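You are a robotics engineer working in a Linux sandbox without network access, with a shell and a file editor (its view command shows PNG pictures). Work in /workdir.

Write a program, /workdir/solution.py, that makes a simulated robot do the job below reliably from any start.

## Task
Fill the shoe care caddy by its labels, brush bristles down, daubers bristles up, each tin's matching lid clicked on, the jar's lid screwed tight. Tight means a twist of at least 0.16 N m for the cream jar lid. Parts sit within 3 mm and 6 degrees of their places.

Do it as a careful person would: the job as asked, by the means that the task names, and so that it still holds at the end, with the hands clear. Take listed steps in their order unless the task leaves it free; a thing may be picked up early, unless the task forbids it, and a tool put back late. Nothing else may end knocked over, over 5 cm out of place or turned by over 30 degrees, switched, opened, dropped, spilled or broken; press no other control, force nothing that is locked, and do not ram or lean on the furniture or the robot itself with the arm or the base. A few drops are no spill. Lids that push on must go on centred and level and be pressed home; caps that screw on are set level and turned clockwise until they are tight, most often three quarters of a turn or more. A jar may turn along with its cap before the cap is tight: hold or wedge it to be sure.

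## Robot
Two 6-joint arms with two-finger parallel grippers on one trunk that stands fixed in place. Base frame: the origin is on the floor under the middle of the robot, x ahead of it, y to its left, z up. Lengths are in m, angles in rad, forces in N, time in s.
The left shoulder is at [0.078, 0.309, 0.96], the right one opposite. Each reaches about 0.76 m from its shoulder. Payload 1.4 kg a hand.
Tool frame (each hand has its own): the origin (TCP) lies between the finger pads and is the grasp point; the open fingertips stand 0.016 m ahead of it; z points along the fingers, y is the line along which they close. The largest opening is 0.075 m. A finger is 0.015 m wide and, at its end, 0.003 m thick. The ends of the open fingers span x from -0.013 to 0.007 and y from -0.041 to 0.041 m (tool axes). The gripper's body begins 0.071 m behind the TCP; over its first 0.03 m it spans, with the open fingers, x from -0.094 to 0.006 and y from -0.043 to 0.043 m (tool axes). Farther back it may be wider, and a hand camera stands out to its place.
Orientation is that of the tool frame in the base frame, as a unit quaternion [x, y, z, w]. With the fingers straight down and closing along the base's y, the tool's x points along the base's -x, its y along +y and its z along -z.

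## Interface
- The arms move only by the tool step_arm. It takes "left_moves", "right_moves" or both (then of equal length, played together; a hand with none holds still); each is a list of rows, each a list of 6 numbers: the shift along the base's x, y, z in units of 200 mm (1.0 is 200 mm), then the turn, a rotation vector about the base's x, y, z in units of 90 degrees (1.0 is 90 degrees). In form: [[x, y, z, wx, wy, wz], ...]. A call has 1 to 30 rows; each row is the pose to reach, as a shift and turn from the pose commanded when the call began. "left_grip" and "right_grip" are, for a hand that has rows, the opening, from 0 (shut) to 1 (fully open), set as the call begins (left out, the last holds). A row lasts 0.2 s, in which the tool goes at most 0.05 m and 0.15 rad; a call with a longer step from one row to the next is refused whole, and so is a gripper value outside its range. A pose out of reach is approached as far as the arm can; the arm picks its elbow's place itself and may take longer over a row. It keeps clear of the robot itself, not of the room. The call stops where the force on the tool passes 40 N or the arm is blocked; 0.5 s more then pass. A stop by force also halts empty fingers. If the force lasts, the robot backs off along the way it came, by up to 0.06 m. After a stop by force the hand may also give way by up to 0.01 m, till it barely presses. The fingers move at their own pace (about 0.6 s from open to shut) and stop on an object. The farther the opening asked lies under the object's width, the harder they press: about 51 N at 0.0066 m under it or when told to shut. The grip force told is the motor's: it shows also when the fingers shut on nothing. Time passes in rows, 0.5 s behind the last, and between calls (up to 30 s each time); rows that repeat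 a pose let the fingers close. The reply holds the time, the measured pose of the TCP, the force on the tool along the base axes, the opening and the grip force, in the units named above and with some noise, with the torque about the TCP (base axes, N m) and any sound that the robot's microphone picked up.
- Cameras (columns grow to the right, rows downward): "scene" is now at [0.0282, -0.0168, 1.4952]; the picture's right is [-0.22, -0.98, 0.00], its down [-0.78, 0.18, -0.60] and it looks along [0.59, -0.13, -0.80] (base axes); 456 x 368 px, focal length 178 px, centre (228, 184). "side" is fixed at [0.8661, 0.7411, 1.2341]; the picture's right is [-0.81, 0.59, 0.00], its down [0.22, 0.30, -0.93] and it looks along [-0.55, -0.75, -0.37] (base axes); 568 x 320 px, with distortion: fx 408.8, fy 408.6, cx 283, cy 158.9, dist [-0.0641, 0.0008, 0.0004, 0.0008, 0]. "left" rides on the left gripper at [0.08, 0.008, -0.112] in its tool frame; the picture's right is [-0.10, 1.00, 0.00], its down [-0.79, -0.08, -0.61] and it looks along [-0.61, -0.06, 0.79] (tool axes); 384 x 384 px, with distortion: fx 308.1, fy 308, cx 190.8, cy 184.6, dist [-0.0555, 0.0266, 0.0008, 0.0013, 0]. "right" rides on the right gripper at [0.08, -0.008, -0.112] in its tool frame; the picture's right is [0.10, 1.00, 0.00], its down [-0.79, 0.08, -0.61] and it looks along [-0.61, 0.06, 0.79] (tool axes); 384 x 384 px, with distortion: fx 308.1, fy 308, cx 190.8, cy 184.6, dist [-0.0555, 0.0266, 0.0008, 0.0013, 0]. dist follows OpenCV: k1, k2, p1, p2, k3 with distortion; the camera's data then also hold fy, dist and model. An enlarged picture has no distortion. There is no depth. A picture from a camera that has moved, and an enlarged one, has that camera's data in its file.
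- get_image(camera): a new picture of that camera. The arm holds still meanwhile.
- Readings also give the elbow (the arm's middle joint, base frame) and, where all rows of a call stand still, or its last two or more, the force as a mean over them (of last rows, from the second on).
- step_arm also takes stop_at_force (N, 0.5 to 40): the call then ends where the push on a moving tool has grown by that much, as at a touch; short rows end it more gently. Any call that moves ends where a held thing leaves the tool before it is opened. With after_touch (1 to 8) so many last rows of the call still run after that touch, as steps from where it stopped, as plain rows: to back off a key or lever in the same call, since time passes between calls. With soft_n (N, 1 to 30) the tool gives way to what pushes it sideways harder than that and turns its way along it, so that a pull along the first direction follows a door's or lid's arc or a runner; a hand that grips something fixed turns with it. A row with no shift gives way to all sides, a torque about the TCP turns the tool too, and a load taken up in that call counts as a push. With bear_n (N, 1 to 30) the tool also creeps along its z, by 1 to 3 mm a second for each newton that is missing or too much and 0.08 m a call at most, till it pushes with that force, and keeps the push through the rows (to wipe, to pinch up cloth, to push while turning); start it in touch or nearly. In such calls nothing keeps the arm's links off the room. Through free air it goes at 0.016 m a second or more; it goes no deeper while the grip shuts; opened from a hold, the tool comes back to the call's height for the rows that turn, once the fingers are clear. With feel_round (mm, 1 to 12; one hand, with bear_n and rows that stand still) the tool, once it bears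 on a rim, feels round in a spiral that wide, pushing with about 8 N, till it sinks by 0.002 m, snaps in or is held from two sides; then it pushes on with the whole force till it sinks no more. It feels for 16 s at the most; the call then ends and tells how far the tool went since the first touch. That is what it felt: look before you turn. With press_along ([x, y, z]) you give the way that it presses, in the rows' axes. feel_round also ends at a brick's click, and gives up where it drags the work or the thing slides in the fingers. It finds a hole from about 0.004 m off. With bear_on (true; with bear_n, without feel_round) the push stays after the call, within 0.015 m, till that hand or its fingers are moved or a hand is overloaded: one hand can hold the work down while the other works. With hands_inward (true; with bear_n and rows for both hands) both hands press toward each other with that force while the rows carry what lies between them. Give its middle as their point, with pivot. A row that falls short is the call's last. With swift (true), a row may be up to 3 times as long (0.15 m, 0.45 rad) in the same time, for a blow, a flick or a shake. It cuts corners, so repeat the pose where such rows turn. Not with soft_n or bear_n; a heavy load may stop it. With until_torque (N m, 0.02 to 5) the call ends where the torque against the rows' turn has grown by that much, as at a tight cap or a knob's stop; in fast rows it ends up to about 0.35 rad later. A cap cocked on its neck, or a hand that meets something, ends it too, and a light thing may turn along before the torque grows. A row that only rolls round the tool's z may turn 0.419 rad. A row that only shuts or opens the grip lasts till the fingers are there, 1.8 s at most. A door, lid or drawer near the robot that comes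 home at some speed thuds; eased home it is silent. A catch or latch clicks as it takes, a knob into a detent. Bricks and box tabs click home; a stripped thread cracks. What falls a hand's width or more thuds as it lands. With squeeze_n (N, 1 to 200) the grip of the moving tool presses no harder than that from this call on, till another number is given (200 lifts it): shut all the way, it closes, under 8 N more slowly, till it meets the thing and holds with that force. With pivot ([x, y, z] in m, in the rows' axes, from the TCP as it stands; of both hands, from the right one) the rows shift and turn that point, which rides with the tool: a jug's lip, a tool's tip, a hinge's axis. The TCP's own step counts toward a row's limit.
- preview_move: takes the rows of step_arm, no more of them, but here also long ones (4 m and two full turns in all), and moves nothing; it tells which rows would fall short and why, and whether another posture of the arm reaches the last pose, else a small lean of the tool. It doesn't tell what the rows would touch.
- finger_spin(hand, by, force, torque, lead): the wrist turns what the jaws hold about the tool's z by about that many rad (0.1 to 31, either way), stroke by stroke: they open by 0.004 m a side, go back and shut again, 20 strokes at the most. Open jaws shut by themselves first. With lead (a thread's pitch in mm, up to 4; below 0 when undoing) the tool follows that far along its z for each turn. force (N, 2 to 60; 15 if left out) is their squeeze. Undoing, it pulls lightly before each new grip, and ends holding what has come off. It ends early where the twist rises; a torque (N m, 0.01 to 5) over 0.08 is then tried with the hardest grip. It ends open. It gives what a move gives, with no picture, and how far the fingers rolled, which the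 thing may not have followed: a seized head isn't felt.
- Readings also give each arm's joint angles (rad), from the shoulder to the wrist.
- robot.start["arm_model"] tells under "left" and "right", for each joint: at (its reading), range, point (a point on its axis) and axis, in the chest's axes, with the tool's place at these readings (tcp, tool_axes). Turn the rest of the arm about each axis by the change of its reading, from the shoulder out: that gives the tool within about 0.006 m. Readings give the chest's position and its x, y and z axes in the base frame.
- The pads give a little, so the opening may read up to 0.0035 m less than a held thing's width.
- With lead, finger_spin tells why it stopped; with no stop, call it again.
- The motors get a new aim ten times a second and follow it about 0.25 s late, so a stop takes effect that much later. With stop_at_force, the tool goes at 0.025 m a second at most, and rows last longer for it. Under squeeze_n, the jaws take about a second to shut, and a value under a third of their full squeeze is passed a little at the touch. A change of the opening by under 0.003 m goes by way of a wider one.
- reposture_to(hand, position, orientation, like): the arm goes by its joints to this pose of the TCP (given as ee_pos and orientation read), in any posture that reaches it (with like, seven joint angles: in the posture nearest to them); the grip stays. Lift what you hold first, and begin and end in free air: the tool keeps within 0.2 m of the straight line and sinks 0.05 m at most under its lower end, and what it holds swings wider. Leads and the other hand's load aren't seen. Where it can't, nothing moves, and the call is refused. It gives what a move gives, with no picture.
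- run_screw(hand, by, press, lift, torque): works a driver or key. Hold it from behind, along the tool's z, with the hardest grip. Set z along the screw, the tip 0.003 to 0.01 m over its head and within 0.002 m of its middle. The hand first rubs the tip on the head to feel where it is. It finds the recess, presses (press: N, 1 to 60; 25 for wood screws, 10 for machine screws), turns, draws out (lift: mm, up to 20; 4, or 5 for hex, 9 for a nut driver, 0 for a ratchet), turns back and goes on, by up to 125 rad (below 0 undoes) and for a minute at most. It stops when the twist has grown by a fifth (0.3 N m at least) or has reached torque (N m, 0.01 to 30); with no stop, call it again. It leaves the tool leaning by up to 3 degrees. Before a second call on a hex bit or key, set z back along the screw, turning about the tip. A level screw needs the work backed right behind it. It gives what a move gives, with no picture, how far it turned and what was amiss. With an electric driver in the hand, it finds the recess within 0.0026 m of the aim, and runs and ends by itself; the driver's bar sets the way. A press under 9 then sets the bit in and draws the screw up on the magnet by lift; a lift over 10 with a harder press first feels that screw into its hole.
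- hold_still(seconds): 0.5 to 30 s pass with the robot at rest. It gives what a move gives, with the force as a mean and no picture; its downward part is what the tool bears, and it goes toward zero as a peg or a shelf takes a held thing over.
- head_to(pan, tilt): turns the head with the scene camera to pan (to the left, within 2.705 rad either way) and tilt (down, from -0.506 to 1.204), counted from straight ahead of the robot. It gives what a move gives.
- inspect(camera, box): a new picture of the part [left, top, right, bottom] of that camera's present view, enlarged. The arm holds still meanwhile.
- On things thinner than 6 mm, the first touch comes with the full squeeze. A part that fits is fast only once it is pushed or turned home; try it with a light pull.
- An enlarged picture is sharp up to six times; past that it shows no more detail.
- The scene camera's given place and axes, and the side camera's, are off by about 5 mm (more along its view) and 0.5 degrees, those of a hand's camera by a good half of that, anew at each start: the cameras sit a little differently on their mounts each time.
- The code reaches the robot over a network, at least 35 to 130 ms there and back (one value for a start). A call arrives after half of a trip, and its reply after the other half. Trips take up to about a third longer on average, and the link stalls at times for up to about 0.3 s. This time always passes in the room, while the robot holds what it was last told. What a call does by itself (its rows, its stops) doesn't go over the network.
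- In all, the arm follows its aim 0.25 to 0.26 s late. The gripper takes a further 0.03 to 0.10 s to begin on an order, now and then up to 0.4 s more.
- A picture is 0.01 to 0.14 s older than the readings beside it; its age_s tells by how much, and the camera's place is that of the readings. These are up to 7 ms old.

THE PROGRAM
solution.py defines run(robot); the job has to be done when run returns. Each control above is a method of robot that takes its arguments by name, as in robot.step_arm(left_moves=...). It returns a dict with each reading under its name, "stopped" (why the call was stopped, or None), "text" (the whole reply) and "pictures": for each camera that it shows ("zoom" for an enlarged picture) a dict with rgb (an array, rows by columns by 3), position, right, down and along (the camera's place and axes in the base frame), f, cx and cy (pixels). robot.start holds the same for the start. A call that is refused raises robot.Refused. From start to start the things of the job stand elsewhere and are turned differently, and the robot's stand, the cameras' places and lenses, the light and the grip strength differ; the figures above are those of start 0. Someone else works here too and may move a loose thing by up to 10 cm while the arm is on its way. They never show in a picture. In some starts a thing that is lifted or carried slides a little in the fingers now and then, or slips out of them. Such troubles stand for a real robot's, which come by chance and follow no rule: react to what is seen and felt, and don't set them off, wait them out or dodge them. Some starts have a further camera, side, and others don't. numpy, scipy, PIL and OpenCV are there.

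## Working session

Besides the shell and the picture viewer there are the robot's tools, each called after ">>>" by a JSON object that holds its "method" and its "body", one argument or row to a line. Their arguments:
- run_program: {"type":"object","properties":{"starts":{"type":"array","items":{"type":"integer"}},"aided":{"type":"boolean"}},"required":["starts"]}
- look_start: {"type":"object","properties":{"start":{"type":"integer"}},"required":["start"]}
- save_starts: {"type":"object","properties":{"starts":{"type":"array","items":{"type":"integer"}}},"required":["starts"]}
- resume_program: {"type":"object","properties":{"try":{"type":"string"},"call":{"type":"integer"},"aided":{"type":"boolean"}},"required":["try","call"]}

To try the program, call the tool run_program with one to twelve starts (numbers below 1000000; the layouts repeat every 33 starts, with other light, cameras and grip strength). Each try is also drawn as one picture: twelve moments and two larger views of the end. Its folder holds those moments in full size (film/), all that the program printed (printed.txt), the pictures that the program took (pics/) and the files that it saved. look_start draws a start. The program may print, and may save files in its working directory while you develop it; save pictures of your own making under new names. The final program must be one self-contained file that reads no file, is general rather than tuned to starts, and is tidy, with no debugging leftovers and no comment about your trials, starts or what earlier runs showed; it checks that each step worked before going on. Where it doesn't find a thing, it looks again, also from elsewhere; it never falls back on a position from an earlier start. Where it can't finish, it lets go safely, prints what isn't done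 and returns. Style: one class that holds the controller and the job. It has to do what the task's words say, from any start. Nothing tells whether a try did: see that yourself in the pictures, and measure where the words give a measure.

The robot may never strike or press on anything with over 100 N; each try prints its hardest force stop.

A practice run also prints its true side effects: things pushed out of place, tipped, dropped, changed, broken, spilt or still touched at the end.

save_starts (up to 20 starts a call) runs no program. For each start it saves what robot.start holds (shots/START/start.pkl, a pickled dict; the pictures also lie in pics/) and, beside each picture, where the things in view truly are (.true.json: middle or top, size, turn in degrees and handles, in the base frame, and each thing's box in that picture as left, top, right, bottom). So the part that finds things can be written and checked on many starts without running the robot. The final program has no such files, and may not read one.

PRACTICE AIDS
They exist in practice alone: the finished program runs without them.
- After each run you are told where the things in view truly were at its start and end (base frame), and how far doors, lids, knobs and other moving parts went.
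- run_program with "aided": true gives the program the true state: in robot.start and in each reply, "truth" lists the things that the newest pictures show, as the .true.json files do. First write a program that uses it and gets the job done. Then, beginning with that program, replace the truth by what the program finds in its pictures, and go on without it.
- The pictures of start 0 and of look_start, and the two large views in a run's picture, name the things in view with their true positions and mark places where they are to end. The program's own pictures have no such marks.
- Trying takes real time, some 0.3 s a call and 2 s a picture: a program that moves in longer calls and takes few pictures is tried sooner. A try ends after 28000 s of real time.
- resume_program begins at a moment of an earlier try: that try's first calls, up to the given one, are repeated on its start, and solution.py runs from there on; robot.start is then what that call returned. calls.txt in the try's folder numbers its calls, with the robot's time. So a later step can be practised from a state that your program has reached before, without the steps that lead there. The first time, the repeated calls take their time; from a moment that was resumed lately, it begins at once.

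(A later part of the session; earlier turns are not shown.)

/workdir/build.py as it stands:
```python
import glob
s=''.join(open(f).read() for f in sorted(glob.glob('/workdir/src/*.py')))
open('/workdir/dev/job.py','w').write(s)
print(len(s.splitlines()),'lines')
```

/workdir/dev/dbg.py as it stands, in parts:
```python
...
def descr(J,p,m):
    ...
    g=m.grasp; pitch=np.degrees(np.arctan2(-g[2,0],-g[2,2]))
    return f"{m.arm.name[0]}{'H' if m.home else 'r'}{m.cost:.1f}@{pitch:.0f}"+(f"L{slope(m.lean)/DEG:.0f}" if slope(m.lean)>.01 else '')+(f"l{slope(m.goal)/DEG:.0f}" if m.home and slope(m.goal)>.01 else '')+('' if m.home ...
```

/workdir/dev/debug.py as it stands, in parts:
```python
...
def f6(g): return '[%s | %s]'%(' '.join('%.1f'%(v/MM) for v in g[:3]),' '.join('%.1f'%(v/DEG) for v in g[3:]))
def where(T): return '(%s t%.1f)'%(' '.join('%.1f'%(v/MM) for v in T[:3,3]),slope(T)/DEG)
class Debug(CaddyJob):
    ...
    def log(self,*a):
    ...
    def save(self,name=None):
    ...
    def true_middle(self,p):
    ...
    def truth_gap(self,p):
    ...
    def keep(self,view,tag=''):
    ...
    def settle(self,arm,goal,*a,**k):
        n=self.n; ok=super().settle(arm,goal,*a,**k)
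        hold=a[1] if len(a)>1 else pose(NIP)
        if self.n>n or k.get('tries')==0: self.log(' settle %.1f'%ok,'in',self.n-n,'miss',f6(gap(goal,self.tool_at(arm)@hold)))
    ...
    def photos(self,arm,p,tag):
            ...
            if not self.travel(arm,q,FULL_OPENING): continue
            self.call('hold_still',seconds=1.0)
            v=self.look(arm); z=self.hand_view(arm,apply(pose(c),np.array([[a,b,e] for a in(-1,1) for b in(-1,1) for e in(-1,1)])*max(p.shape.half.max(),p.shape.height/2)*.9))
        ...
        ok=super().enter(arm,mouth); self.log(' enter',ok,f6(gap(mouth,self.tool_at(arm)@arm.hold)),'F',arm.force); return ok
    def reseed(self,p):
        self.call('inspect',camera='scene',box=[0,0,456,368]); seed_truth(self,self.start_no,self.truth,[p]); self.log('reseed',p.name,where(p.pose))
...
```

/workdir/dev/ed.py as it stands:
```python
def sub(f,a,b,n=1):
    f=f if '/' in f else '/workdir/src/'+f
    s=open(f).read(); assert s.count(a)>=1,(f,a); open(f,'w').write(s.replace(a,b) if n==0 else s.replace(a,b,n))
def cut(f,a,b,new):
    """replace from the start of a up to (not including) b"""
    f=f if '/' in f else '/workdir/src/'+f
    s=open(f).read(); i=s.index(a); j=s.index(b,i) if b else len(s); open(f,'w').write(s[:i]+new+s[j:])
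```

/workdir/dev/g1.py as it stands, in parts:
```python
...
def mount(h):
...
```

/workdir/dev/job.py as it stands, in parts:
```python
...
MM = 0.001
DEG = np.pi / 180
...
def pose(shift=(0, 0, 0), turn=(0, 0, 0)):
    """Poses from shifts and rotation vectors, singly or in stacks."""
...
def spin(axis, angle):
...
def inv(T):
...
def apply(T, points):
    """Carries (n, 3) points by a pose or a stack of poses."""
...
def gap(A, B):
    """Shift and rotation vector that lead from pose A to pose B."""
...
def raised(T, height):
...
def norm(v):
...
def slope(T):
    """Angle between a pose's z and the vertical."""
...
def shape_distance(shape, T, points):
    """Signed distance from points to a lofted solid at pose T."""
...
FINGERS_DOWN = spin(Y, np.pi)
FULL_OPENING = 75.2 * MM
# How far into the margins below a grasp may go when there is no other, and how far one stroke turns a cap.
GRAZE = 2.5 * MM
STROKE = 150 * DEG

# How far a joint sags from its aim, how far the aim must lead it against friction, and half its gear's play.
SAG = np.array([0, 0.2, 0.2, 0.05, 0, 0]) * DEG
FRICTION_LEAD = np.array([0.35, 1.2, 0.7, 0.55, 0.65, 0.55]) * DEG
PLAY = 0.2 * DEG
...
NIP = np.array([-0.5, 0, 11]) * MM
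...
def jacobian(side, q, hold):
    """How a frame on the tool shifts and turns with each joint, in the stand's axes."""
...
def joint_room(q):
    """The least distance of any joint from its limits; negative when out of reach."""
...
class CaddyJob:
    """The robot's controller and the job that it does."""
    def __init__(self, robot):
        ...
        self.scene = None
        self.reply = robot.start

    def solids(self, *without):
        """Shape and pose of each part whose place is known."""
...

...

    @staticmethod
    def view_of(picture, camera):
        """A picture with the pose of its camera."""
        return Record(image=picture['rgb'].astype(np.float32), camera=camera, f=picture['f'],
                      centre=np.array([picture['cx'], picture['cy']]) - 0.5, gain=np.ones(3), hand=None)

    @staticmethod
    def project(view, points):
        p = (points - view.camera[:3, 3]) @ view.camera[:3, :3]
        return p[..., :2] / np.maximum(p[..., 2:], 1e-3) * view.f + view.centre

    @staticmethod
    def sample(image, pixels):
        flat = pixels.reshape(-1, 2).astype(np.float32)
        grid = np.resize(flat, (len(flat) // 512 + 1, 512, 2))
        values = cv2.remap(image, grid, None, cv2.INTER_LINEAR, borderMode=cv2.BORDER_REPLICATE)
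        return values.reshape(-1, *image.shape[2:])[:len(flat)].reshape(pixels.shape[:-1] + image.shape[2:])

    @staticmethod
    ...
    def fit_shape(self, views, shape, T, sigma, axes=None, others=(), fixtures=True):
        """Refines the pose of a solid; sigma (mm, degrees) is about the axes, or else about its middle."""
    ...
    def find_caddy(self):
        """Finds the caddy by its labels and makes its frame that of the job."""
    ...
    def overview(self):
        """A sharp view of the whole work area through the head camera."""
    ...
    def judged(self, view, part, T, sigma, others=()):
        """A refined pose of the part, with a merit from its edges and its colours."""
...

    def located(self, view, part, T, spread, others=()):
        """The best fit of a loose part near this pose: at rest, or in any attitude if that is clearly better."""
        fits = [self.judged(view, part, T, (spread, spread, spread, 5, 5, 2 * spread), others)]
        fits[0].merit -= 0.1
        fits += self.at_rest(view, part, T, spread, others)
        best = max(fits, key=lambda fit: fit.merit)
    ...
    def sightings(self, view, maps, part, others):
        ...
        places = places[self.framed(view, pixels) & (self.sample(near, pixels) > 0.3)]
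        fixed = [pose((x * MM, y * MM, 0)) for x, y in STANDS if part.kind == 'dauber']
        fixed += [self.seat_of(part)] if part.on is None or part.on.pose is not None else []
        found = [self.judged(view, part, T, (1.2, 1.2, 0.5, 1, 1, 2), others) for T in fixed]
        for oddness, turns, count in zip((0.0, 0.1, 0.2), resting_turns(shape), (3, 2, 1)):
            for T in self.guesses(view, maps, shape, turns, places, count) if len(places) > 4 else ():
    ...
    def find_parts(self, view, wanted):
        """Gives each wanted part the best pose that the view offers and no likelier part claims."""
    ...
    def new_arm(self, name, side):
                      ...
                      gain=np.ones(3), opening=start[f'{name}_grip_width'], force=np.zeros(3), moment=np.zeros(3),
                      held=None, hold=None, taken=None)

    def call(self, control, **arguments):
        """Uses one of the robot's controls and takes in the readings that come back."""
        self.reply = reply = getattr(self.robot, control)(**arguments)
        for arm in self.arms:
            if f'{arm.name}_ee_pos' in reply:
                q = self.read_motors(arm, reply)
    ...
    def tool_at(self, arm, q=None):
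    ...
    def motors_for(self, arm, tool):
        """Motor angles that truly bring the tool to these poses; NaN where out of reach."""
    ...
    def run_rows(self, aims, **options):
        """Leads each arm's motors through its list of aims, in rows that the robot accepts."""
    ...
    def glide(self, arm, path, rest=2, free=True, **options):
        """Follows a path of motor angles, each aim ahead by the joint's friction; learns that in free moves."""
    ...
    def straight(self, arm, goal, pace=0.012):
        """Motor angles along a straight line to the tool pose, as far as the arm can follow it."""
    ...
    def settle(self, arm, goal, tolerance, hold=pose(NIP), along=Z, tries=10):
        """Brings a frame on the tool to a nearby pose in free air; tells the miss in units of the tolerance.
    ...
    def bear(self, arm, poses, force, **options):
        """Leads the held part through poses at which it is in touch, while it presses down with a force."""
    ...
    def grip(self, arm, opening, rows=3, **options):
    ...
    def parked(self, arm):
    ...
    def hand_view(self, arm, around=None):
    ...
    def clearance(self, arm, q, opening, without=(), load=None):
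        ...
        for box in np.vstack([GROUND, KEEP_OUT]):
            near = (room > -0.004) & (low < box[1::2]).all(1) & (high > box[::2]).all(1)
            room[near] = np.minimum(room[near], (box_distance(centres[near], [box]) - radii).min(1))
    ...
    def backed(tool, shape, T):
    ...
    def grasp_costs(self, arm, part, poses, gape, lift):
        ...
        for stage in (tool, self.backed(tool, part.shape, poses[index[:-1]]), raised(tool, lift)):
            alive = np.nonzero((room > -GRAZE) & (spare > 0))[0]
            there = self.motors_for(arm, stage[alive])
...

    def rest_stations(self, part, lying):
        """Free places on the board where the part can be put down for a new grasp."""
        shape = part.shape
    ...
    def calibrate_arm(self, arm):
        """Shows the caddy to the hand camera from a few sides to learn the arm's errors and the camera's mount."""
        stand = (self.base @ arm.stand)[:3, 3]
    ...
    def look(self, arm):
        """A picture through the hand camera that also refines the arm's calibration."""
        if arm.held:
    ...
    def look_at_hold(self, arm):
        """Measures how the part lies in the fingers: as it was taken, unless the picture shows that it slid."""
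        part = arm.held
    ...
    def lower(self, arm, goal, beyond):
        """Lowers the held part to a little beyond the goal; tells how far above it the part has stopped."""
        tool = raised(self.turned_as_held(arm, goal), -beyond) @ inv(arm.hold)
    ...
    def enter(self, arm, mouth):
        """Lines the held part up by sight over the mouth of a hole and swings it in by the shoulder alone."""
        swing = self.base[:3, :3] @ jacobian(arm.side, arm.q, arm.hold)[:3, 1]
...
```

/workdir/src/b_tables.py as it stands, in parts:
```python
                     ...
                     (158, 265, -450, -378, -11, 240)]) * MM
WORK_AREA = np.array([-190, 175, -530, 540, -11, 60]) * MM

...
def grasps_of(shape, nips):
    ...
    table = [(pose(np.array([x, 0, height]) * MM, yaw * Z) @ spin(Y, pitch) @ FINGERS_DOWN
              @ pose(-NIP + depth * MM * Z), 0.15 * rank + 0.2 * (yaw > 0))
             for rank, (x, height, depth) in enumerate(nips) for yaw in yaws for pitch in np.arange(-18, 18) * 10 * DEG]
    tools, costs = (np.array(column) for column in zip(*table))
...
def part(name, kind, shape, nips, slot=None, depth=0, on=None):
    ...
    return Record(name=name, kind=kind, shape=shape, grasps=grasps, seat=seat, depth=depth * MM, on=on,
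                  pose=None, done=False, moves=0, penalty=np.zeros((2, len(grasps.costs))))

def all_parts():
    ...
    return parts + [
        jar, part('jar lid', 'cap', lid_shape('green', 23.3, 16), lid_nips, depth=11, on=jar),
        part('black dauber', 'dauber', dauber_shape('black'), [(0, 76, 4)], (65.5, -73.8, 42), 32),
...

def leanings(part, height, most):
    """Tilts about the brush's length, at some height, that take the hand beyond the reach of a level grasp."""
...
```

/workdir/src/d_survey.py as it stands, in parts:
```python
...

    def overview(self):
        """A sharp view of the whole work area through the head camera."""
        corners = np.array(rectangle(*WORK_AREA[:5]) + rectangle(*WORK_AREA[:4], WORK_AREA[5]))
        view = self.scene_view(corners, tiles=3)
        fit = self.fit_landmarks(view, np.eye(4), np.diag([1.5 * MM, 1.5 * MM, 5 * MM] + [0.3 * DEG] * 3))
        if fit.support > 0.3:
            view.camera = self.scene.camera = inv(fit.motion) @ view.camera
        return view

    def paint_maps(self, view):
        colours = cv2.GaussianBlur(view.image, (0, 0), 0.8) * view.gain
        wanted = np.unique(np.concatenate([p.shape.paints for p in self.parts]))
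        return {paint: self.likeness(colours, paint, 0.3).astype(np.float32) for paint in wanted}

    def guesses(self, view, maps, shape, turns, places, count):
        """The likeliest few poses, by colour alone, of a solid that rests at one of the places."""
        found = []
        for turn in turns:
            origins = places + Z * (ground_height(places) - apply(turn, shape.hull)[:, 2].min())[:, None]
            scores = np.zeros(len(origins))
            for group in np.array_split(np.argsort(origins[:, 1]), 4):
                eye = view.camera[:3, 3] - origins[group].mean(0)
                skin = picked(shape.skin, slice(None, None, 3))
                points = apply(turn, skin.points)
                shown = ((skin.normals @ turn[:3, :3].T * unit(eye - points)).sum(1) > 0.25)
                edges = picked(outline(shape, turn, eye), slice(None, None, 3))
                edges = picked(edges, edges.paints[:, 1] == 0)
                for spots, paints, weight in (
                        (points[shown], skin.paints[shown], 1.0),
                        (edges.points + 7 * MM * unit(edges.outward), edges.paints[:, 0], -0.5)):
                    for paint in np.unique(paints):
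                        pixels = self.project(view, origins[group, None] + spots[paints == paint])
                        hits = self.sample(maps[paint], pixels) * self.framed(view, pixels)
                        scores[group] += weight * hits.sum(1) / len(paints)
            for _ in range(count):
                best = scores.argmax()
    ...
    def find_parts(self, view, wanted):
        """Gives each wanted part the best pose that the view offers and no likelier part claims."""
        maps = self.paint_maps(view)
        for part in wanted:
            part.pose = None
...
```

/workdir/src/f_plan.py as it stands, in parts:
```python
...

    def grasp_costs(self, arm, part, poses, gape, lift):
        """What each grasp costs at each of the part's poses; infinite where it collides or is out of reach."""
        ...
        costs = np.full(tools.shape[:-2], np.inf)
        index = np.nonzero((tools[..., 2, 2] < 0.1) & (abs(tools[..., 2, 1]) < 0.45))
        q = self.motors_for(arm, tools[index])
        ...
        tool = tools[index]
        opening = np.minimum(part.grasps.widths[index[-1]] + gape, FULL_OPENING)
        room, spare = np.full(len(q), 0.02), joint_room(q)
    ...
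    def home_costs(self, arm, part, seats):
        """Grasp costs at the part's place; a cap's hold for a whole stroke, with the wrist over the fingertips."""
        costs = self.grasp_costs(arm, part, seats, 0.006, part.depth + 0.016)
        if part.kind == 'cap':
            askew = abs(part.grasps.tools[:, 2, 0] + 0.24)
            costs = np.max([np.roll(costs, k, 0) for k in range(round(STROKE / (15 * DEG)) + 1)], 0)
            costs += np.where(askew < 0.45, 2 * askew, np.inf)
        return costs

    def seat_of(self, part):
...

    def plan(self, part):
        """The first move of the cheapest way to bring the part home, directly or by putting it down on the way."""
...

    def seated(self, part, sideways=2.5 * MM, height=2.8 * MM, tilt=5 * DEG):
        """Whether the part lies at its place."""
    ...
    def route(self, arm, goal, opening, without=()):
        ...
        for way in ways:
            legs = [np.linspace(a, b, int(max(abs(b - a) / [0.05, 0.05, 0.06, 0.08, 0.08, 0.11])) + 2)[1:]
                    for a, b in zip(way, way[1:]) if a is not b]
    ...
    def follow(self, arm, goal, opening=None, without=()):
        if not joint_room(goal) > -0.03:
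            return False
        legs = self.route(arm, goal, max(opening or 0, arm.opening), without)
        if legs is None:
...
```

```bash
cd /workdir; PYTHONPATH=dev python - <<'E'
from ed import *
cut('src/b_tables.py','def leanings',None,'''def leanings(angles, axis, height):
    """No tilt, and tilts to both sides by some degrees, about an axis through a solid at some height."""
    angles = np.r_[0, angles, np.negative(angles)] * DEG
    return pose(height * Z, angles[:, None] * axis) @ pose(-height * Z), abs(angles)


''')
sub('src/b_tables.py','''              @ pose(-NIP + depth * MM * Z), 0.15 * rank + 0.2 * (yaw > 0))
             for rank, (x, height, depth) in enumerate(nips) for yaw in yaws for pitch in np.arange(-18, 18) * 10 * DEG]''',
'''              @ pose(-NIP + depth * MM * Z), 0.15 * rank + 0.2 * (yaw > 0))
             for rank, (x, height, depth) in enumerate(nips) for yaw in yaws for pitch in np.arange(-36, 36) * 5 * DEG]''')
sub('src/b_tables.py','''WORK_AREA =''','''# By how many degrees the fingers may meet a part askew, to turn it as they close, where no square grasp will do.
ASKEW = {'brush': (4, 7, 10, 13), 'block': (12, 24), 'lid': (8,), 'cap': (8,)}
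WORK_AREA =''')
sub('src/f_plan.py','''    def grasp_costs(self, arm, part, poses, gape, lift):''','''    def grasp_costs(self, arm, part, poses, gape, lift, wanted=True):''')
sub('src/f_plan.py','''(abs(tools[..., 2, 1]) < 0.45))''','''(abs(tools[..., 2, 1]) < 0.45) & wanted)''')
sub('src/f_plan.py','''part.grasps.widths[index[-1]] + gape, FULL''','''part.grasps.widths[index[-1]] + np.broadcast_to(gape, len(poses))[index[0]], FULL''')
sub('src/f_plan.py','''        costs = self.grasp_costs(arm, part, seats, 0.006, part.depth + 0.016)
        if part.kind == 'cap':
            askew = abs(part.grasps.tools[:, 2, 0] + 0.24)
            costs = np.max([np.roll(costs, k, 0) for k in range(round(STROKE / (15 * DEG)) + 1)], 0)
            costs += np.where(askew < 0.45, 2 * askew, np.inf)
        return costs
''','''        lever = abs(part.grasps.tools[:, 2, 0] + 0.24) * (part.kind == 'cap')
        costs = self.grasp_costs(arm, part, seats, 0.006, part.depth + 0.016, lever < 0.45) + 2 * lever
        if part.kind == 'cap':
            costs = np.max([np.roll(costs, k, 0) for k in range(round(STROKE / (15 * DEG)) + 1)], 0)
        return costs
''')
cut('src/f_plan.py','    def plan(self','    def seated','''    def relay_costs(self, part, lying, first, last):
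        """For rest stations: the poses to drop the part in, and the costs of these drops and of the new grasps."""
        stations = self.rest_stations(part, lying)[:, None] @ symmetries(part.shape)
        tips, angles = leanings(() if part.kind == 'dauber' else (10, 18) if part.on else (12,), Y, 0)
        drops = np.concatenate([stations @ tip for tip in tips], 1)
        drops = raised(drops, -apply(drops, part.shape.hull)[..., 2].min(-1))
        lift = 0.03 if part.kind == 'dauber' else 0.015
        drop, again = (np.array([self.grasp_costs(arm, part, poses, 0.014, lift, mask)
                                 for arm, mask in zip(self.arms, masks)])
                       for poses, masks in ((drops, first), (stations, last)))
        return drops, drop + np.repeat(3 * angles, stations.shape[1])[:, None], again.min(2) + part.grasps.costs

    def plan(self, part):
        """The first move of the cheapest way to bring the part home, directly or by putting it down on the way."""
        same = symmetries(part.shape)
        leans, _ = leanings((4, 7, 10) if part.kind == 'brush' else (), X, 5 * MM)
        seats = (self.seat_of(part) @ same[:, None] @ leans).reshape(-1, 4, 4)
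        homes = np.array([self.home_costs(arm, part, seats) for arm in self.arms])
        home = homes.min(1) + part.penalty
        if part.on is not None and self.seated(part):
            a, g = np.unravel_index(home.argmin(), home.shape)
            seat = seats[homes[a, :, g].argmin()]
            return self.move(part, home[a, g], a, g, seat, np.eye(4), 0.012, seat, True)

        axis, height = X, 0.7 * part.shape.height
        if part.kind == 'block':
            axis, height = np.eye(3)[abs(part.pose[2, :3]).argmax()], part.shape.height / 2
        leans, angles = leanings(ASKEW.get(part.kind, ()), axis, height)
        starts, angles = (part.pose @ same[:, None] @ leans).reshape(-1, 4, 4), np.tile(angles, len(same))
        gapes = 0.016 + 0.025 * angles
        takes = np.array([self.grasp_costs(arm, part, starts, gapes, 0.03 if part.kind == 'dauber' else 0.015)
                          for arm in self.arms]) + 4 * angles[:, None]
        take = takes.min(1) + part.grasps.costs + part.penalty

        def first_move(onward, goal, is_home):
            a, s, g = np.unravel_index(np.argmin(take[:, None] + onward), onward.shape)
            k = takes[a, :, g].argmin()
            return self.move(part, take[a, g] + onward[a, s, g], a, g, part.pose @ same[k // len(leans)],
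                             leans[k % len(leans)], gapes[k], goal(a, s, g), is_home)

        best = first_move(homes, lambda a, s, g: seats[s], True)
        if best and best.cost < 2.2 or not (np.isfinite(take).any() and np.isfinite(home).any()):
            return best
        for lying in (False, True):
            masks = [np.isfinite(costs) | lying for costs in (take, home)]
            drops, drop, again = self.relay_costs(part, lying and part.kind in ('block', 'jar'), *masks)
            if not len(drops):
                continue
            onward = home
            for _ in range(3):
                via = drop.min(2) + (again + onward[:, None]).min((0, 2))[:, None] + 1.0
                onward = np.minimum(home, via.min(1))
            relay = first_move(via, lambda a, s, g: drops[s, drop[a, s, :, g].argmin()], False)
            if best or relay:
                return min(filter(None, (best, relay)), key=lambda move: move.cost)

    def move(self, part, cost, a, g, start, lean, gape, goal, home):
        """One carrying of a part: by which arm and grasp, from where and how far askew, to where."""
        if np.isfinite(cost):
            width = part.grasps.widths[g]
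            return Record(part=part, cost=cost, arm=self.arms[a], grasp=part.grasps.tools[g], width=width,
                          opening=min(width + gape, FULL_OPENING), start=start, lean=lean, goal=goal, home=home)

''')
sub('dev/dbg.py',"""(f"L{slope(m.lean)/DEG:.0f}" if slope(m.lean)>.01 else '')""","""(f"L{norm(gap(np.eye(4),m.lean)[3:])/DEG:.0f}" if norm(gap(np.eye(4),m.lean)[3:])>.01 else '')""")
E
python build.py; OMP_NUM_THREADS=1 timeout 570 python dev/t7.py | cut -c1-260 | awk 'NF>2'
```

```text
1488 lines
1 13s  brush:rH2.3@45l10;  
3 11s  brown lid:rr2.4@-45(-100,-310,t0)>rH0.1@0;  
7 3s  jar lid:rH2.1@-10;  
8 12s  suede block:lH2.2@50;  
10 13s  brown lid:rr2.2@-45(-127,-240,t10)>rH0.1@0;  
13 51s  suede block:lr7.8@130(-115,-48,t90)>rr2.6@-35(-100,-310,t0)>rH0.9@35;  
14 23s  suede block:lH3.5@45; brush:rr3.5@20L10(-127,120,t0)>lH1.0@-20l7; cream jar:lr3.0@85(-127,-60,t12)>rH0.1@5;  
18 53s  suede block:rr8.2@130L12(-100,-293,t90)>rH2.4@45;  
19 12s  suede block:rr3.8@55L12(20,-220,t0)>rH0.4@0;  
21 35s  suede block:lr9.1@130L24(-127,137,t90)>rr2.5@-50(-100,-310,t0)>rH0.4@0; brown lid:rr2.2@-50(-127,-240,t10)>rH0.1@0;  
24 9s  brown lid:rr2.2@-50(-127,-240,t10)>rH0.1@0;  
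26 4s  jar lid:rH2.1@40;  
27 6s  brown lid:rr2.2@-50(-127,-240,t10)>rH0.1@0;  
28 8s  black tin:lr2.5@-50(-127,240,t12)>lH0.1@0; brown lid:rr2.5@-45(-127,-240,t10)>rH0.1@0;  
30 14s  suede block:rr5.4@-60L24(-127,-180,t12)>rH0.4@0; brown lid:rr2.3@-50(-127,-240,t10)>rH0.1@0;  
```

```bash
cd /workdir
PYTHONPATH=dev python - <<'E'
from ed import *
sub('src/a_head2.py','GRAZE = 2.5 * MM','GRAZE = 5 * MM')
cut('src/f_plan.py','    def grasp_costs','    def rest_stations','''    def grasp_costs(self, arm, part, grasps, poses, gape, lift, wanted=True):
        """What each grasp costs at each of the part's poses; infinite where it collides or is out of reach."""
        tools = poses[..., None, :, :] @ grasps.tools
        index = np.nonzero((tools[..., 2, 2] < 0.1) & (abs(tools[..., 2, 1]) < 0.45) & wanted)
        tool = tools[index]
        opening = np.minimum(grasps.widths[index[-1]] + np.broadcast_to(gape, len(poses))[index[0]], FULL_OPENING)
        q = self.motors_for(arm, tool)
        room, spare = np.full(len(q), 0.02), joint_room(q)
        for stage in range(3):
            alive = np.nonzero((room > -GRAZE) & (spare > -0.015))[0]
            there = q[alive] if stage == 0 else self.motors_for(arm, raised(tool[alive], lift) if stage == 1 else
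                                                                self.backed(tool[alive], part.shape,
                                                                            poses[index[:-1]][alive]))
            spare[alive] = np.minimum(spare[alive], joint_room(there))
            there, alive = there[spare[alive] > -0.015], alive[spare[alive] > -0.015]
            room[alive] = np.minimum(room[alive], self.clearance(arm, there, opening[alive], (part, part.on)))
        cost = (0.5 * (1 + tool[:, 2, 2]) + 3 * abs(tool[:, 2, 1]) + 0.04 * q[:, 5] ** 2
                + 0.3 * (q[:, 4] - np.pi / 2) ** 2 + 6 * np.maximum(q[:, 0] - 0.9, 0)
                + 0.8 * np.exp(-np.maximum(room, -GRAZE) / 0.0015) + 0.8 * np.exp(-np.maximum(spare, 0) / 0.07)
                + 200 * np.maximum(-spare, 0))
        costs = np.full(tools.shape[:-2], np.inf)
        costs[index] = np.where((room > -GRAZE) & (spare > -0.015), cost, np.inf)
        return costs

    def home_costs(self, arm, part, grasps):
        """Grasp costs at the part's seats; a cap's hold for a whole stroke, with the wrist over the fingertips."""
        lever = abs(grasps.tools[:, 2, 0] + 0.24) * (part.kind == 'cap')
        costs = self.grasp_costs(arm, part, grasps, self.seats(part), 0.006, part.depth + 0.016, lever < 0.5)
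        if part.kind == 'cap':
            costs = np.max([np.roll(costs, k, 0) for k in range(round(STROKE / (15 * DEG)) + 1)], 0)
        return costs + 12 * lever ** 2

    @staticmethod
    def seat_of(part):
        """Where the part belongs: in its slot, or on the part that it closes."""
        return part.seat if part.on is None else part.on.seat @ pose((part.on.shape.height - part.depth) * Z)

    def seats(self, part):
        """The poses in which the part may go to its place; the brush may lean, which lengthens the arm's reach."""
        leans, _ = leanings((4, 7, 10) if part.kind == 'brush' else (), X, 5 * MM)
        return (self.seat_of(part) @ symmetries(part.shape)[:, None] @ leans).reshape(-1, 4, 4)

    def seated(self, part):
        """Whether the part lies at its place."""
        if part.pose is None:
            return False
        miss = gap(self.seat_of(part) @ symmetries(part.shape), part.pose)
        return bool(norm(miss[0, :2]) < 2.5 * MM and abs(miss[0, 2]) < 2.8 * MM and slope(part.pose) < 5 * DEG
                    and (part.shape.round or abs(miss[:, 5]).min() < 5 * DEG))

''')
cut('src/f_plan.py','    def relay_costs','        axis, height = X','''    @staticmethod
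    def drops(part, stations):
        """Poses in which the part may be let go at each station, level or a little tipped; and their costs."""
        tips, angles = leanings(() if part.kind == 'dauber' else (10, 18) if part.on else (12,), Y, 0)
        poses = np.concatenate([stations @ tip for tip in tips], 1)
        return raised(poses, -apply(poses, part.shape.hull)[..., 2].min(-1)), np.repeat(3 * angles, stations.shape[1])

    def plan(self, part):
        """The first move of the cheapest way to bring the part home, directly or by putting it down on the way."""
        same, seats, grasps = symmetries(part.shape), self.seats(part), part.grasps
        homes = np.array([self.home_costs(arm, part, grasps) for arm in self.arms])
        home = homes.min(1) + part.penalty
        if part.on is not None and self.seated(part):
            a, g = np.unravel_index(np.argmin(home + grasps.costs), home.shape)
            seat = seats[homes[a, :, g].argmin()]
            return self.move(part, home[a, g], a, g, seat, np.eye(4), 0.012, seat, True)

''')
sub('src/f_plan.py','''        takes = np.array([self.grasp_costs(arm, part, starts, gapes, 0.03 if part.kind == 'dauber' else 0.015)
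                          for arm in self.arms]) + 4 * angles[:, None]
        take = takes.min(1) + part.grasps.costs + part.penalty''','''        takes = np.array([self.grasp_costs(arm, part, grasps, starts, gapes, part.lift) for arm in self.arms])
        takes += 4 * angles[:, None]
        take = takes.min(1) + grasps.costs + part.penalty''')
sub('src/f_plan.py','''            masks = [np.isfinite(costs) | lying for costs in (take, home)]
            drops, drop, again = self.relay_costs(part, lying and part.kind in ('block', 'jar'), *masks)
            if not len(drops):
                continue
            onward = home
            for _ in range(3):
                via = drop.min(2) + (again + onward[:, None]).min((0, 2))[:, None] + 1.0
''','''            stations = self.rest_stations(part, lying and part.kind in ('block', 'jar'))[:, None] @ same
            if not len(stations):
                continue
            drops, tipping = self.drops(part, stations)
            drop, again = (np.array([self.grasp_costs(arm, part, grasps, poses, 0.014, part.lift, np.isfinite(c) | lying)
                                     for arm, c in zip(self.arms, costs)])
                           for poses, costs in ((drops, take), (stations, home)))
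            drop += tipping[:, None]
            onward = home
            for _ in range(3):
                via = drop.min(2) + (again.min(2) + grasps.costs + onward[:, None]).min((0, 2))[:, None] + 1.0
''')
sub('src/f_plan.py','''part=part, cost=cost, arm=self.arms[a], grasp=part.grasps.tools[g], width=width,''','''part=part, cost=cost, arm=self.arms[a], index=a, grasp=part.grasps.tools[g], width=width,''')
s=open('src/f_plan.py').read().replace('room > -0.004','room > -GRAZE'); open('src/f_plan.py','w').write(s)
sub('src/f_plan.py','''        """Free places on the board where the part can be put down for a new grasp."""''','''        """Free places where the part can be put down for a new grasp."""''')
sub('src/b_tables.py','''                  pose=None, done=False, moves=0, penalty=np.zeros((2, len(grasps.costs))))''',
'''                  lift=0.03 if kind == 'dauber' else 0.015, pose=None, done=False, moves=0, failures=0, doubts=0,
                  penalty=np.zeros((2, len(grasps.costs))))''')
sub('src/b_tables.py',"lid_nips, depth=11, on=jar","lid_nips, depth=12.5, on=jar")
sub('src/c_aaa.py','''        self.reply = robot.start
''','''        self.reply = robot.start
        self.sounds = ''
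''')
sub('src/e_arm.py','''        for arm in self.arms:
            if f'{arm.name}_ee_pos' in reply:''','''        self.sounds += str(reply.get('heard') or '')
        for arm in self.arms:
            if f'{arm.name}_ee_pos' in reply:''')
sub('src/e_arm.py','''held=None, hold=None, taken=None)''','''held=None, hold=None, taken=None, drag=np.inf)''')

# survey
sub('src/d_survey.py','''    def located(self, view, part, T, spread, others=()):
        """The best fit of a loose part near this pose: at rest, or in any attitude if that is clearly better."""
        fits = [self.judged(view, part, T, (spread, spread, spread, 5, 5, 2 * spread), others)]
        fits[0].merit -= 0.1
''','''    def berths(self, part):
        """The part's seat, and for a dauber the stands too."""
        stands = [pose((x * MM, y * MM, 0)) for x, y in STANDS if part.kind == 'dauber']
        return stands + [self.seat_of(part)] * (part.on is None or part.on.done)

    def in_berth(self, view, part, T, others):
        return self.judged(view, part, T, (0.8, 0.8, 1.0 if part.on else 0.4, 1, 1, 1), others)

    def located(self, view, part, T, spread, others=()):
        """The best fit of a part near this pose: at rest, or in any attitude if that is clearly better."""
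        fits = [self.judged(view, part, T, (spread, spread, spread, 5, 5, 2 * spread), others)]
        fits[0].merit -= 0.1
        fits += [self.in_berth(view, part, turned_like(part.shape, berth, T), others) for berth in self.berths(part)
                 if norm(middle(part.shape, berth) - middle(part.shape, T)) < 0.015]
''')
sub('src/d_survey.py','''        fixed = [pose((x * MM, y * MM, 0)) for x, y in STANDS if part.kind == 'dauber']
        fixed += [self.seat_of(part)] if part.on is None or part.on.pose is not None else []
        found = [self.judged(view, part, T, (1.2, 1.2, 0.5, 1, 1, 2), others) for T in fixed]
''','''        found = [self.in_berth(view, part, T, others) for T in self.berths(part)]
        if part.done:
            found[-1].merit += 0.4
''')
open('src/d_survey.py','a').write('''
    def survey(self):
        """Parks the arms, checks that each part is where it was, and looks for those that are not."""
        self.park()
        view = self.overview()
        shown = [part for part in self.parts if not any(p.on is part and self.seated(p) for p in self.parts)]
        doubtful = [part for part in shown if part.pose is None
                    or self.judged(view, part, part.pose, [0.7] * 6, self.solids(part)).merit < 1.1]
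        self.find_parts(view, doubtful)
        for part in doubtful:
            if part.done and (part.pose is None or self.seated(part)):
                part.pose = self.seat_of(part)
            else:
                part.done = False

    def search(self):
        """Looks over the table through the hand cameras for the parts that the head camera does not show."""
        for x, y in [(x, y) for y in (0.3, -0.3, 0.1, -0.1, 0.47, -0.47) for x in (-0.1, 0.09)]:
            missing = [part for part in self.parts if part.pose is None]
            arm = self.arms[y < 0]
            if missing and self.face(arm, np.array([x, y, 0]), 0.16):
                self.find_parts(self.look(arm), missing)

''')
sub('src/b_tables.py','def leanings(','''def turned_like(shape, T, other):
    """The pose T, turned about the solid's own axis to come nearest to the other pose."""
    turn = (inv(T) @ other)[:3, :3]
    angle = np.arctan2(turn[1, 0] - turn[0, 1], turn[0, 0] + turn[1, 1])
    return T @ spin(Z, angle if shape.round else np.pi * round(angle / np.pi))


def leanings(''')
E
cat > src/g_job.py <<'E'

    # ------------------------------------------------------------ handling

    def face(self, arm, spot, height, pitch=0, roll=0):
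        """Brings the hand to some height, with its camera on the spot or as near to that as the arm reaches."""
        stand = (self.base @ arm.stand)[:3, 3]
        heading = np.arctan2(spot[1] - stand[1], spot[0] - stand[0])
        turn = spin(Z, heading + roll * DEG) @ spin(Y, pitch * DEG) @ FINGERS_DOWN
        sight = turn[:3, :3] @ (Z - 0.4 * X)
        aims = np.linspace(spot, stand * (1, 1, 0), 30)
        options = self.motors_for(arm, pose(aims + sight * height / sight[2]) @ turn)
        options = options[joint_room(options) > 0.1]
        options = options[self.clearance(arm, options, FULL_OPENING) > 0.018]
        return len(options) > 0 and self.travel(arm, options[0], FULL_OPENING)

    def calibrate_arm(self, arm):
        """Shows the caddy to the hand camera from a few sides to learn the arm's errors and the camera's mount."""
        mounted = False
        for height, pitch, roll in ((0.17, 0, 0), (0.13, -10, 45), (0.13, 10, -45), (0.10, -25, 0)):
            if self.face(arm, np.array([-0.03, 0.05 * arm.side, 0]), height, pitch, roll):
                view = self.hand_view(arm)
                mounted = mounted or self.fit_mount(arm, [view]).support > 0.2
                self.calibrate(arm, view)

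    def look(self, arm):
        """A picture through the hand camera that also refines the arm's calibration."""
        if arm.held:
            arm.held.pose = self.tool_at(arm) @ arm.hold
        view = self.hand_view(arm)
        self.calibrate(arm, view)
        return view

    def withdraw(self, arm, part):
        self.glide(arm, self.straight(arm, self.backed(self.tool_at(arm), part.shape, part.pose), 0.008))

    def found_as_planned(self, move):
        """Looks at the part from close by; tells whether it lies as the move expects."""
        part = move.part
        fit = self.located(self.look(move.arm), part, move.start, 4, self.solids(part))
        if fit.merit < 1.0 - 0.2 * part.doubts:
            part.pose = None
            part.doubts += 1
            return False
        part.pose = fit.pose
        change = gap(move.start, fit.pose)
        return norm(change[:3]) < 0.015 and norm(change[3:]) < 14 * DEG

    def pick(self, move):
        """Grasps the part from just above it; tells whether the hand holds it."""
        arm, part = move.arm, move.part
        tool = part.pose @ move.lean @ move.grasp
        self.settle(arm, self.backed(tool, part.shape, part.pose) @ pose(NIP), (3, 8, 4, 4))
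        self.glide(arm, self.straight(arm, raised(tool, 2 * MM)))
        if self.settle(arm, tool @ pose(NIP), (1.2, 1.2, 1.5, 1.5)) < 3:
            self.grip(arm, 0, rows=6)
            if move.width - 0.013 < arm.opening < move.width + 0.004:
                hold = inv(self.tool_at(arm)) @ part.pose
                across = Y - hold[1, 2] * hold[:3, 2] if part.shape.round else hold[:3, :3] @ move.grasp[:3, 1]
                hold = pose(NIP, np.cross(across, Y)) @ pose(-NIP) @ hold
                arm.held, arm.hold = part, pose(-middle(part.shape, hold)[1] * Y) @ hold
                arm.taken = arm.hold
                return True
            self.grip(arm, move.opening)
        self.withdraw(arm, part)
        return False

    def holding(self, arm):
        """Tells whether the fingers still hold their part, and notes it as lost if they do not."""
        if arm.held:
            self.call('hold_still', seconds=0.6)
            if arm.opening < 2 * arm.held.shape.half.min() - 0.014:
                arm.held.pose, arm.held = None, None
        return arm.held is not None

    def look_at_hold(self, arm):
        """Measures how the part lies in the fingers: as it was taken, unless the picture shows that it slid."""
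        part = arm.held
        view = self.look(arm)
        tool = view.hand.tool
        pitch = 0.25 if part.shape.height < 0.02 else 1.2
        fit, slid = (self.fit_shape([view], part.shape, tool @ arm.taken, sigma, tool @ pose(NIP), self.solids(part))
                     for sigma in ((1.5, 1, 1.5, 0.4, pitch, 1), (6, 1, 6, 0.6, 7, 1.5)))
        if slid.support > fit.support + 0.08:
            fit, arm.taken = slid, inv(tool) @ slid.pose
        arm.hold, part.pose = inv(tool) @ fit.pose, fit.pose
        return fit

    def as_held(self, arm, goal):
        """The goal for the held part, turned about its axis as the part is now."""
        return turned_like(arm.held.shape, goal, self.tool_at(arm) @ arm.hold)

    def height_over(self, arm, goal):
        return (self.tool_at(arm) @ arm.hold)[2, 3] - goal[2, 3]

    def rise(self, arm, height):
        self.glide(arm, self.straight(arm, raised(self.tool_at(arm), height)), rest=1)

    def lower(self, arm, goal, beyond):
        """Lowers the held part to a little beyond the goal; tells how far above it the part has stopped."""
        tool = raised(self.as_held(arm, goal), -beyond) @ inv(arm.hold)
        self.glide(arm, self.straight(arm, tool, 0.005), free=False)
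        return self.height_over(arm, goal)

    def enter(self, arm, mouth):
        """Lines the held part up by sight over the mouth of a hole and swings it in by the shoulder alone."""
        swing = self.base[:3, :3] @ jacobian(arm.side, arm.q, arm.hold)[:3, 1]
        along = swing / swing[2]
        tolerance = (0.45, 2.8, 1.5, 20 if arm.held.shape.round else 0.025 / arm.held.shape.half[0])
        for _ in range(4):
            hover = pose(4.5 * MM * along) @ self.as_held(arm, mouth)
            self.settle(arm, hover, tolerance, arm.hold, along)
            if not self.holding(arm):
                return False
            self.look_at_hold(arm)
            if self.settle(arm, hover, tolerance, arm.hold, along, tries=0) < 1.6:
                break
        if self.settle(arm, hover, tolerance, arm.hold, along) > 5:
            return False
        stroke = np.eye(6)[1] * (self.height_over(arm, mouth) + 6 * MM) / -swing[2]
        self.glide(arm, arm.q + np.linspace(0, 1, 4)[1:, None] * stroke, free=False)
        return self.height_over(arm, mouth) < -1.5 * MM

    def put(self, arm, goals, costs, first, depth):
        """Sets the held part down at one of the goals, so deep in a hole; costs(grasps) rates them for a grasp."""
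        goal = first
        for _ in range(5):
            rated = costs(Record(tools=inv(arm.hold)[None], widths=np.array([arm.opening])))[:, 0]
            if not np.isfinite(rated).any():
                break
            if goal is None or rated[goal] > rated.min() + 1.5:
                goal = rated.argmin()
            above = self.motors_for(arm, raised(goals[goal], depth + 0.016) @ inv(arm.hold))
            arrived = self.travel(arm, above)
            if not self.holding(arm):
                break
            before = arm.hold
            self.look_at_hold(arm)
            if not arrived or norm(gap(before, arm.hold) / np.repeat([5 * MM, 5 * DEG], 3)) > 1:
                continue
            if not depth:
                self.settle(arm, raised(goals[goal], 0.006), (2, 3, 1.5, 3), arm.hold)
            if not depth or self.enter(arm, raised(goals[goal], depth)):
                short = self.lower(arm, goals[goal], 6 * MM)
                if self.holding(arm) and (short < 0.4 * depth or not depth):
                    return goals[goal]
            if not self.holding(arm):
                break
            self.rise(arm, depth + 0.012 - self.height_over(arm, goals[goal]))
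        return None

    def put_down(self, arm, goals, tipping=0.0):
        """Sets the held part down for a new grasp, at the best of these poses."""
        part = arm.held
        return self.put(arm, goals, lambda grasps: self.grasp_costs(arm, part, grasps, goals, 0.01, part.lift)
                        + np.reshape(tipping, (-1, 1)), None, 0.025 if part.kind == 'dauber' else 0.0)

    def release(self, arm):
        """Takes the load off the arm, opens the fingers as far as there is room and draws them clear of the part."""
        part = arm.held
        self.run_rows([(arm, [arm.q] * 2)])
        openings = arm.opening + np.array([0.015, 0.011, 0.007])
        room = self.clearance(arm, np.tile(arm.q, (3, 1)), openings, (part, part.on))
        part.pose, arm.held = self.tool_at(arm) @ arm.hold, None
        self.grip(arm, openings[np.argmax(room > 0)] if room.max() > 0 else openings[-1])
        self.withdraw(arm, part)

    def press(self, arm, seat, force, turns=(0,)):
        """Bears down on the held lid, centred and level, while it turns clockwise through these angles."""
        return self.bear(arm, raised(seat, self.height_over(arm, seat)) @ spin(Z, -np.array(turns)), force)

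    def click_on(self, arm, seat):
        """Presses the held lid home; tells whether it has clicked."""
        for force in (10, 16, 22, 28):
            self.press(arm, self.as_held(arm, seat), force)
            if 'snap' in self.sounds and force > 10:
                return True
        return False

    def regrip(self, arm, seat):
        """Lets go of the cap, turns the hand back to where a stroke begins, and grasps the cap again."""
        self.run_rows([(arm, [arm.q] * 2)])
        width, start = arm.opening, raised(seat, self.height_over(arm, seat))
        self.grip(arm, width + 0.022)
        self.glide(arm, self.motors_for(arm, start @ spin(Z, np.linspace(-STROKE, 0, 21)[1:]) @ inv(arm.hold)))
        self.settle(arm, start, (0.6, 0.8, 0.8, 4), arm.hold)
        self.grip(arm, 0, rows=6)
        return abs(arm.opening - width) < 0.003

    def screw_on(self, arm, seat):
        """Turns the held cap in strokes, pressing the jar fast in its pocket; tells whether the twist shows it tight."""
        force, twists = 8.0, []
        for stroke in range(7):
            if stroke and not self.regrip(arm, seat):
                return False
            for force in (14, 24) if stroke else ():
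                self.press(arm, seat, force)
            for turns in np.linspace(0, STROKE, 31)[1:].reshape(-1, 3):
                if stroke:
                    force = np.clip(force + 0.6 * (JAR_PRESS - arm.force[2]), 20, 1.5 * JAR_PRESS)
                self.press(arm, seat, force, turns)
                twists.append(arm.moment[2])
                if stroke and len(twists) > 2 and np.median(twists[-3:]) - arm.drag > TIGHT_TWIST:
                    return True
            if not stroke:
                arm.drag = min(arm.drag, np.median(twists))
        return False

    # ------------------------------------------------------------ the job

    def park(self):
        for arm in self.arms:
            if norm(arm.q - self.parked(arm)) > 0.15:
                self.follow(arm, self.parked(arm))

    def next_move(self):
        """The next move: for the first part that is free to go and easy to move, else for the easiest."""
        moves = []
        for part in sorted(self.parts, key=lambda part: part.failures // 2):
            if part.done or part.pose is None or part.moves >= 10 or not (part.on is None or part.on.done):
                continue
            body = apply(self.seat_of(part), part.shape.skin.points)
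            if all(shape_distance(shape, T, body).min() > -2 * MM for shape, T in self.solids(part, part.on)):
                move = self.plan(part)
                if move and (move.cost < 4 or part.kind == 'block'):
                    return move
                moves += [move] if move else []
        return min(moves, key=lambda move: move.cost, default=None)

    def carry(self, move):
        """Takes the held part to the move's goal, and closes the tin or jar with it; tells whether that worked."""
        arm, part, goal = move.arm, move.part, move.goal
        self.sounds = ''
        if part.on is None or not self.seated(part):
            self.rise(arm, part.lift)
            if not move.home:
                return self.put_down(arm, goal[None]) is not None
            seats = self.seats(part)
            goal = self.put(arm, seats, lambda grasps: self.home_costs(arm, part, grasps),
                            norm(gap(seats, goal)).argmin(), part.depth)
            if goal is None:
                return False
        if part.on is None:
            return True
        closed = (self.click_on if part.kind == 'lid' else self.screw_on)(arm, goal)
        self.release(arm)
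        return closed

    def set_aside(self, arm, start):
        """Puts the held part down at a free place, or where it came from."""
        part = arm.held
        goals, tipping = self.drops(part, self.rest_stations(part, False)[:, None] @ symmetries(part.shape))
        if not len(goals) or self.put_down(arm, goals.reshape(-1, 4, 4), np.tile(tipping, len(goals))) is None:
            if self.holding(arm):
                self.put_down(arm, start[None])

    def perform(self, move):
        """Makes one move, checks by sight where it has left the part, and shuns the grasp if it has failed."""
        arm, part = move.arm, move.part
        part.moves += 1
        tool = move.start @ move.lean @ move.grasp
        worked = self.travel(arm, self.motors_for(arm, self.backed(tool, part.shape, move.start)), move.opening)
        if worked and not self.found_as_planned(move):
            return
        if worked and self.pick(move):
            start = part.pose
            worked = self.carry(move)
            if not worked and self.holding(arm):
                self.set_aside(arm, start)
            if self.holding(arm):
                self.release(arm)
            if part.pose is not None:
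                fit = self.located(self.look(arm), part, part.pose, 3, self.solids(part))
                part.pose = fit.pose if fit.merit > 0.6 else None
            part.done = worked and move.home and self.seated(part)
            worked = part.done if move.home else worked
        else:
            worked = False
        if part.done:
            part.pose = self.seat_of(part)
        if not worked:
            part.failures += 1
            part.penalty[move.index] += 0.7 * (norm(gap(part.grasps.tools, move.grasp)[:, 3:]) < 12 * DEG)

    def work(self):
        """Does the whole job and prints what is not done."""
        for arm in self.arms:
            self.glide(arm, np.linspace(arm.q, self.parked(arm), 16)[1:], squeeze_n=200)
        if not self.find_caddy():
            print('Not done: the caddy was not found.')
            return
        self.survey()
        for arm in self.arms:
            self.calibrate_arm(arm)
        searches = 0
        while True:
            move = self.next_move()
            if move:
                self.perform(move)
            elif searches < 3 and any(part.pose is None for part in self.parts):
                searches += 1
                self.search()
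                continue
            else:
                break
            self.survey()
        self.park()
        left = [part.name for part in self.parts if not part.done]
        print(f'Not done: {", ".join(left)}.' if left else 'The caddy is filled and all lids are on.')


def run(robot):
    CaddyJob(robot).work()
E
PYTHONPATH=dev python - <<'E'
from ed import *
sub('src/a_head2.py','''STROKE = 150 * DEG
''','''STROKE = 150 * DEG
# The push (N) that keeps the jar from turning in its pocket, and the twist (N m) beyond the wrist's drag that is tight.
JAR_PRESS = 30.0
TIGHT_TWIST = 0.21
''')
E
python build.py; python -m pyflakes dev/job.py 2>/dev/null; OMP_NUM_THREADS=1 python dev/t7.py 3 14
```

```text
1732 lines
3 12s  brown lid:rr2.4@-45(-100,-310,t0)>rH0.1@0;  
14 26s  suede block:lH3.5@45; brush:rr3.5@20L10(-127,120,t0)>lH1.0@-20l7; cream jar:lr3.0@85(-127,-60,t12)>rH0.1@5;  
```

```bash
cd /workdir; PYTHONPATH=dev python - <<'E'
from ed import *
sub('src/g_job.py',"self.parked(arm), 16)[1:], squeeze_n=200)","self.parked(arm), 16)[1:])")
sub('src/f_plan.py','''    def seated(self, part):
        """Whether the part lies at its place."""''','''    def seated(self, part, leeway=1.0):
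        """Whether the part lies at its place."""''')
sub('src/f_plan.py','''        return bool(norm(miss[0, :2]) < 2.5 * MM and abs(miss[0, 2]) < 2.8 * MM and slope(part.pose) < 5 * DEG
                    and (part.shape.round or abs(miss[:, 5]).min() < 5 * DEG))
''','''        yaw = 0 if part.shape.round else abs(miss[:, 5]).min()
        return max(norm(miss[0, :2]) / 0.0025, abs(miss[0, 2]) / 0.0028, max(slope(part.pose), yaw) / (5 * DEG)) < leeway
''')
sub('src/f_plan.py','''if part.on is not None and self.seated(part):''','''if part.on is not None and self.seated(part, 2):''')
sub('src/g_job.py','''        if part.on is None or not self.seated(part):''','''        if move.start is not goal:''')
sub('src/d_survey.py','''self.seated(p) for p in self.parts)]''','''self.seated(p, 2) for p in self.parts)]''')
sub('src/d_survey.py','''        maps = self.paint_maps(view)
''','''        maps = self.paint_maps(view) if wanted else None
''')
sub('src/g_job.py','''            if norm(arm.q - self.parked(arm)) > 0.15:
                self.follow(arm, self.parked(arm))
''','''            if norm(arm.q - self.parked(arm)) > 0.15:
                if any(part.pose is None for part in self.parts):
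                    self.follow(arm, self.lifted(arm, arm.q, 0.12))
                self.follow(arm, self.parked(arm))
''')
sub('src/g_job.py','''    def park(self):
''','''    def park(self):
        """Takes both hands aside; high over the table while it is not known where every part lies."""
''')
sub('src/f_plan.py','''            legs = [np.linspace(a, b,''','''            legs = [np.linspace(a, b,''')
sub('src/f_plan.py','''        if not joint_room(goal) > -0.03:
            return False
''','''        if goal is arm.q or not joint_room(goal) > -0.03:
            return goal is arm.q
''')
cut('dev/debug.py','    def reseed',None,'''    def overview(self):
        v=super().overview(); self.lastover=self.keep(v,'overview'); return v
    def find_parts(self,view,wanted):
        t=time.time(); old={p.name:p.pose for p in wanted}; found=[]; sg=self.sightings
        def rec(*a): r=sg(*a); found.extend(r); return r
        self.sightings=rec; super().find_parts(view,wanted); del self.sightings
        for p in wanted:
            m=[f.merit for f in found if f.pose is p.pose]; tm=self.true_middle(p)
            e=None if p.pose is None or tm is None else (middle(p.shape,p.pose)-tm[0])/MM
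            bad=p.pose is None or (e is not None and (norm(e)>3.5 or abs(slope(p.pose)/DEG-tm[1])>6))
            self.log(' FOUND!' if bad else ' found','v%d'%self.nv,p.name,'none (%.2f)'%max([f.merit for f in found if f.part is p]+[0]) if p.pose is None else 'm %.2f %s'%(m[0],where(p.pose)),self.truth_gap(p))
    def perform(self,move):
        p=move.part; self.save('MOVE %s %s'%(p.name,descr(self,p,move))); f=p.failures; n=self.n
        super().perform(move)
        self.log('RESULT',p.name,descr(self,p,move),'DONE' if p.done else 'FAILED' if p.failures>f else 'lost' if p.pose is None else 'moved','calls',self.n-n,'' if p.pose is None else where(p.pose),self.truth_gap(p))
    def pick(self,move):
        ok=super().pick(move); self.log(' pick',ok); return ok
    def holding(self,arm):
        p=arm.held; ok=super().holding(arm)
        if p and not ok: self.log(' DROPPED',p.name,where(self.tool_at(arm)))
        return ok
    def press(self,arm,seat,force,turns=(0,)):
        ok=super().press(arm,seat,force,turns)
        self.log(' press ask %.0f a%.0f'%(force,turns[-1]/DEG),'F',arm.force,'Mz',arm.moment[2],f6(gap(seat@spin(Z,-turns[-1]),self.tool_at(arm)@arm.hold))); return ok
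    def screw_on(self,arm,seat):
        def rel():
            self.call('inspect',camera='scene',box=[0,0,456,368]); T=getattr(self,'truth',None)
            return T and T['shoe cream jar']['yaw']-T['cream jar lid']['yaw']
        a=rel(); ok=super().screw_on(arm,seat); b=rel()
        self.log('SCREW',ok,'drag',arm.drag,'rel',a is not None and (b-a-200)%360+200); return ok
    def go(self):
        try: self.work()
        except Exception: self.log('CRASH',traceback.format_exc()); print('CRASH')
        self.log('END real %.0f s'%(time.time()-self.t0),'cpu %.0f'%time.process_time(),'undone',[p.name for p in self.parts if not p.done])
''')
sub('dev/debug.py',"""        hold=a[1] if""","""        hold=a[1] if""")
E
python build.py
cat > solution.py <<'E'
import sys; sys.path.insert(0,'/workdir/dev')
from debug import *
def run(robot):
    Debug(robot).go()
E
cat > rs.sh <<'E'
#!/bin/bash
for n in "$@"; do d=$(ls -d runs/${n}_*); echo "== $d"; grep -E -e 'RESULT.*(FAILED|lost)' -e 'FOUND!' -e DROPPED -e CRASH -e Error -e SCREW -e 'END real' -e 'STOP [^N]' -e 'heard' -e 'out of reach' $d/log.txt | grep -v "'snap'" | cut -c1-190; done
E
chmod +x rs.sh
```

```text
1735 lines
```

>>> {"method": "run_program", "body": {
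  "starts": [37,39],
  "aided": true
}}

```text
start 37: the simulator could not run this start; take another

start 39: the simulator could not run this start; take another
```

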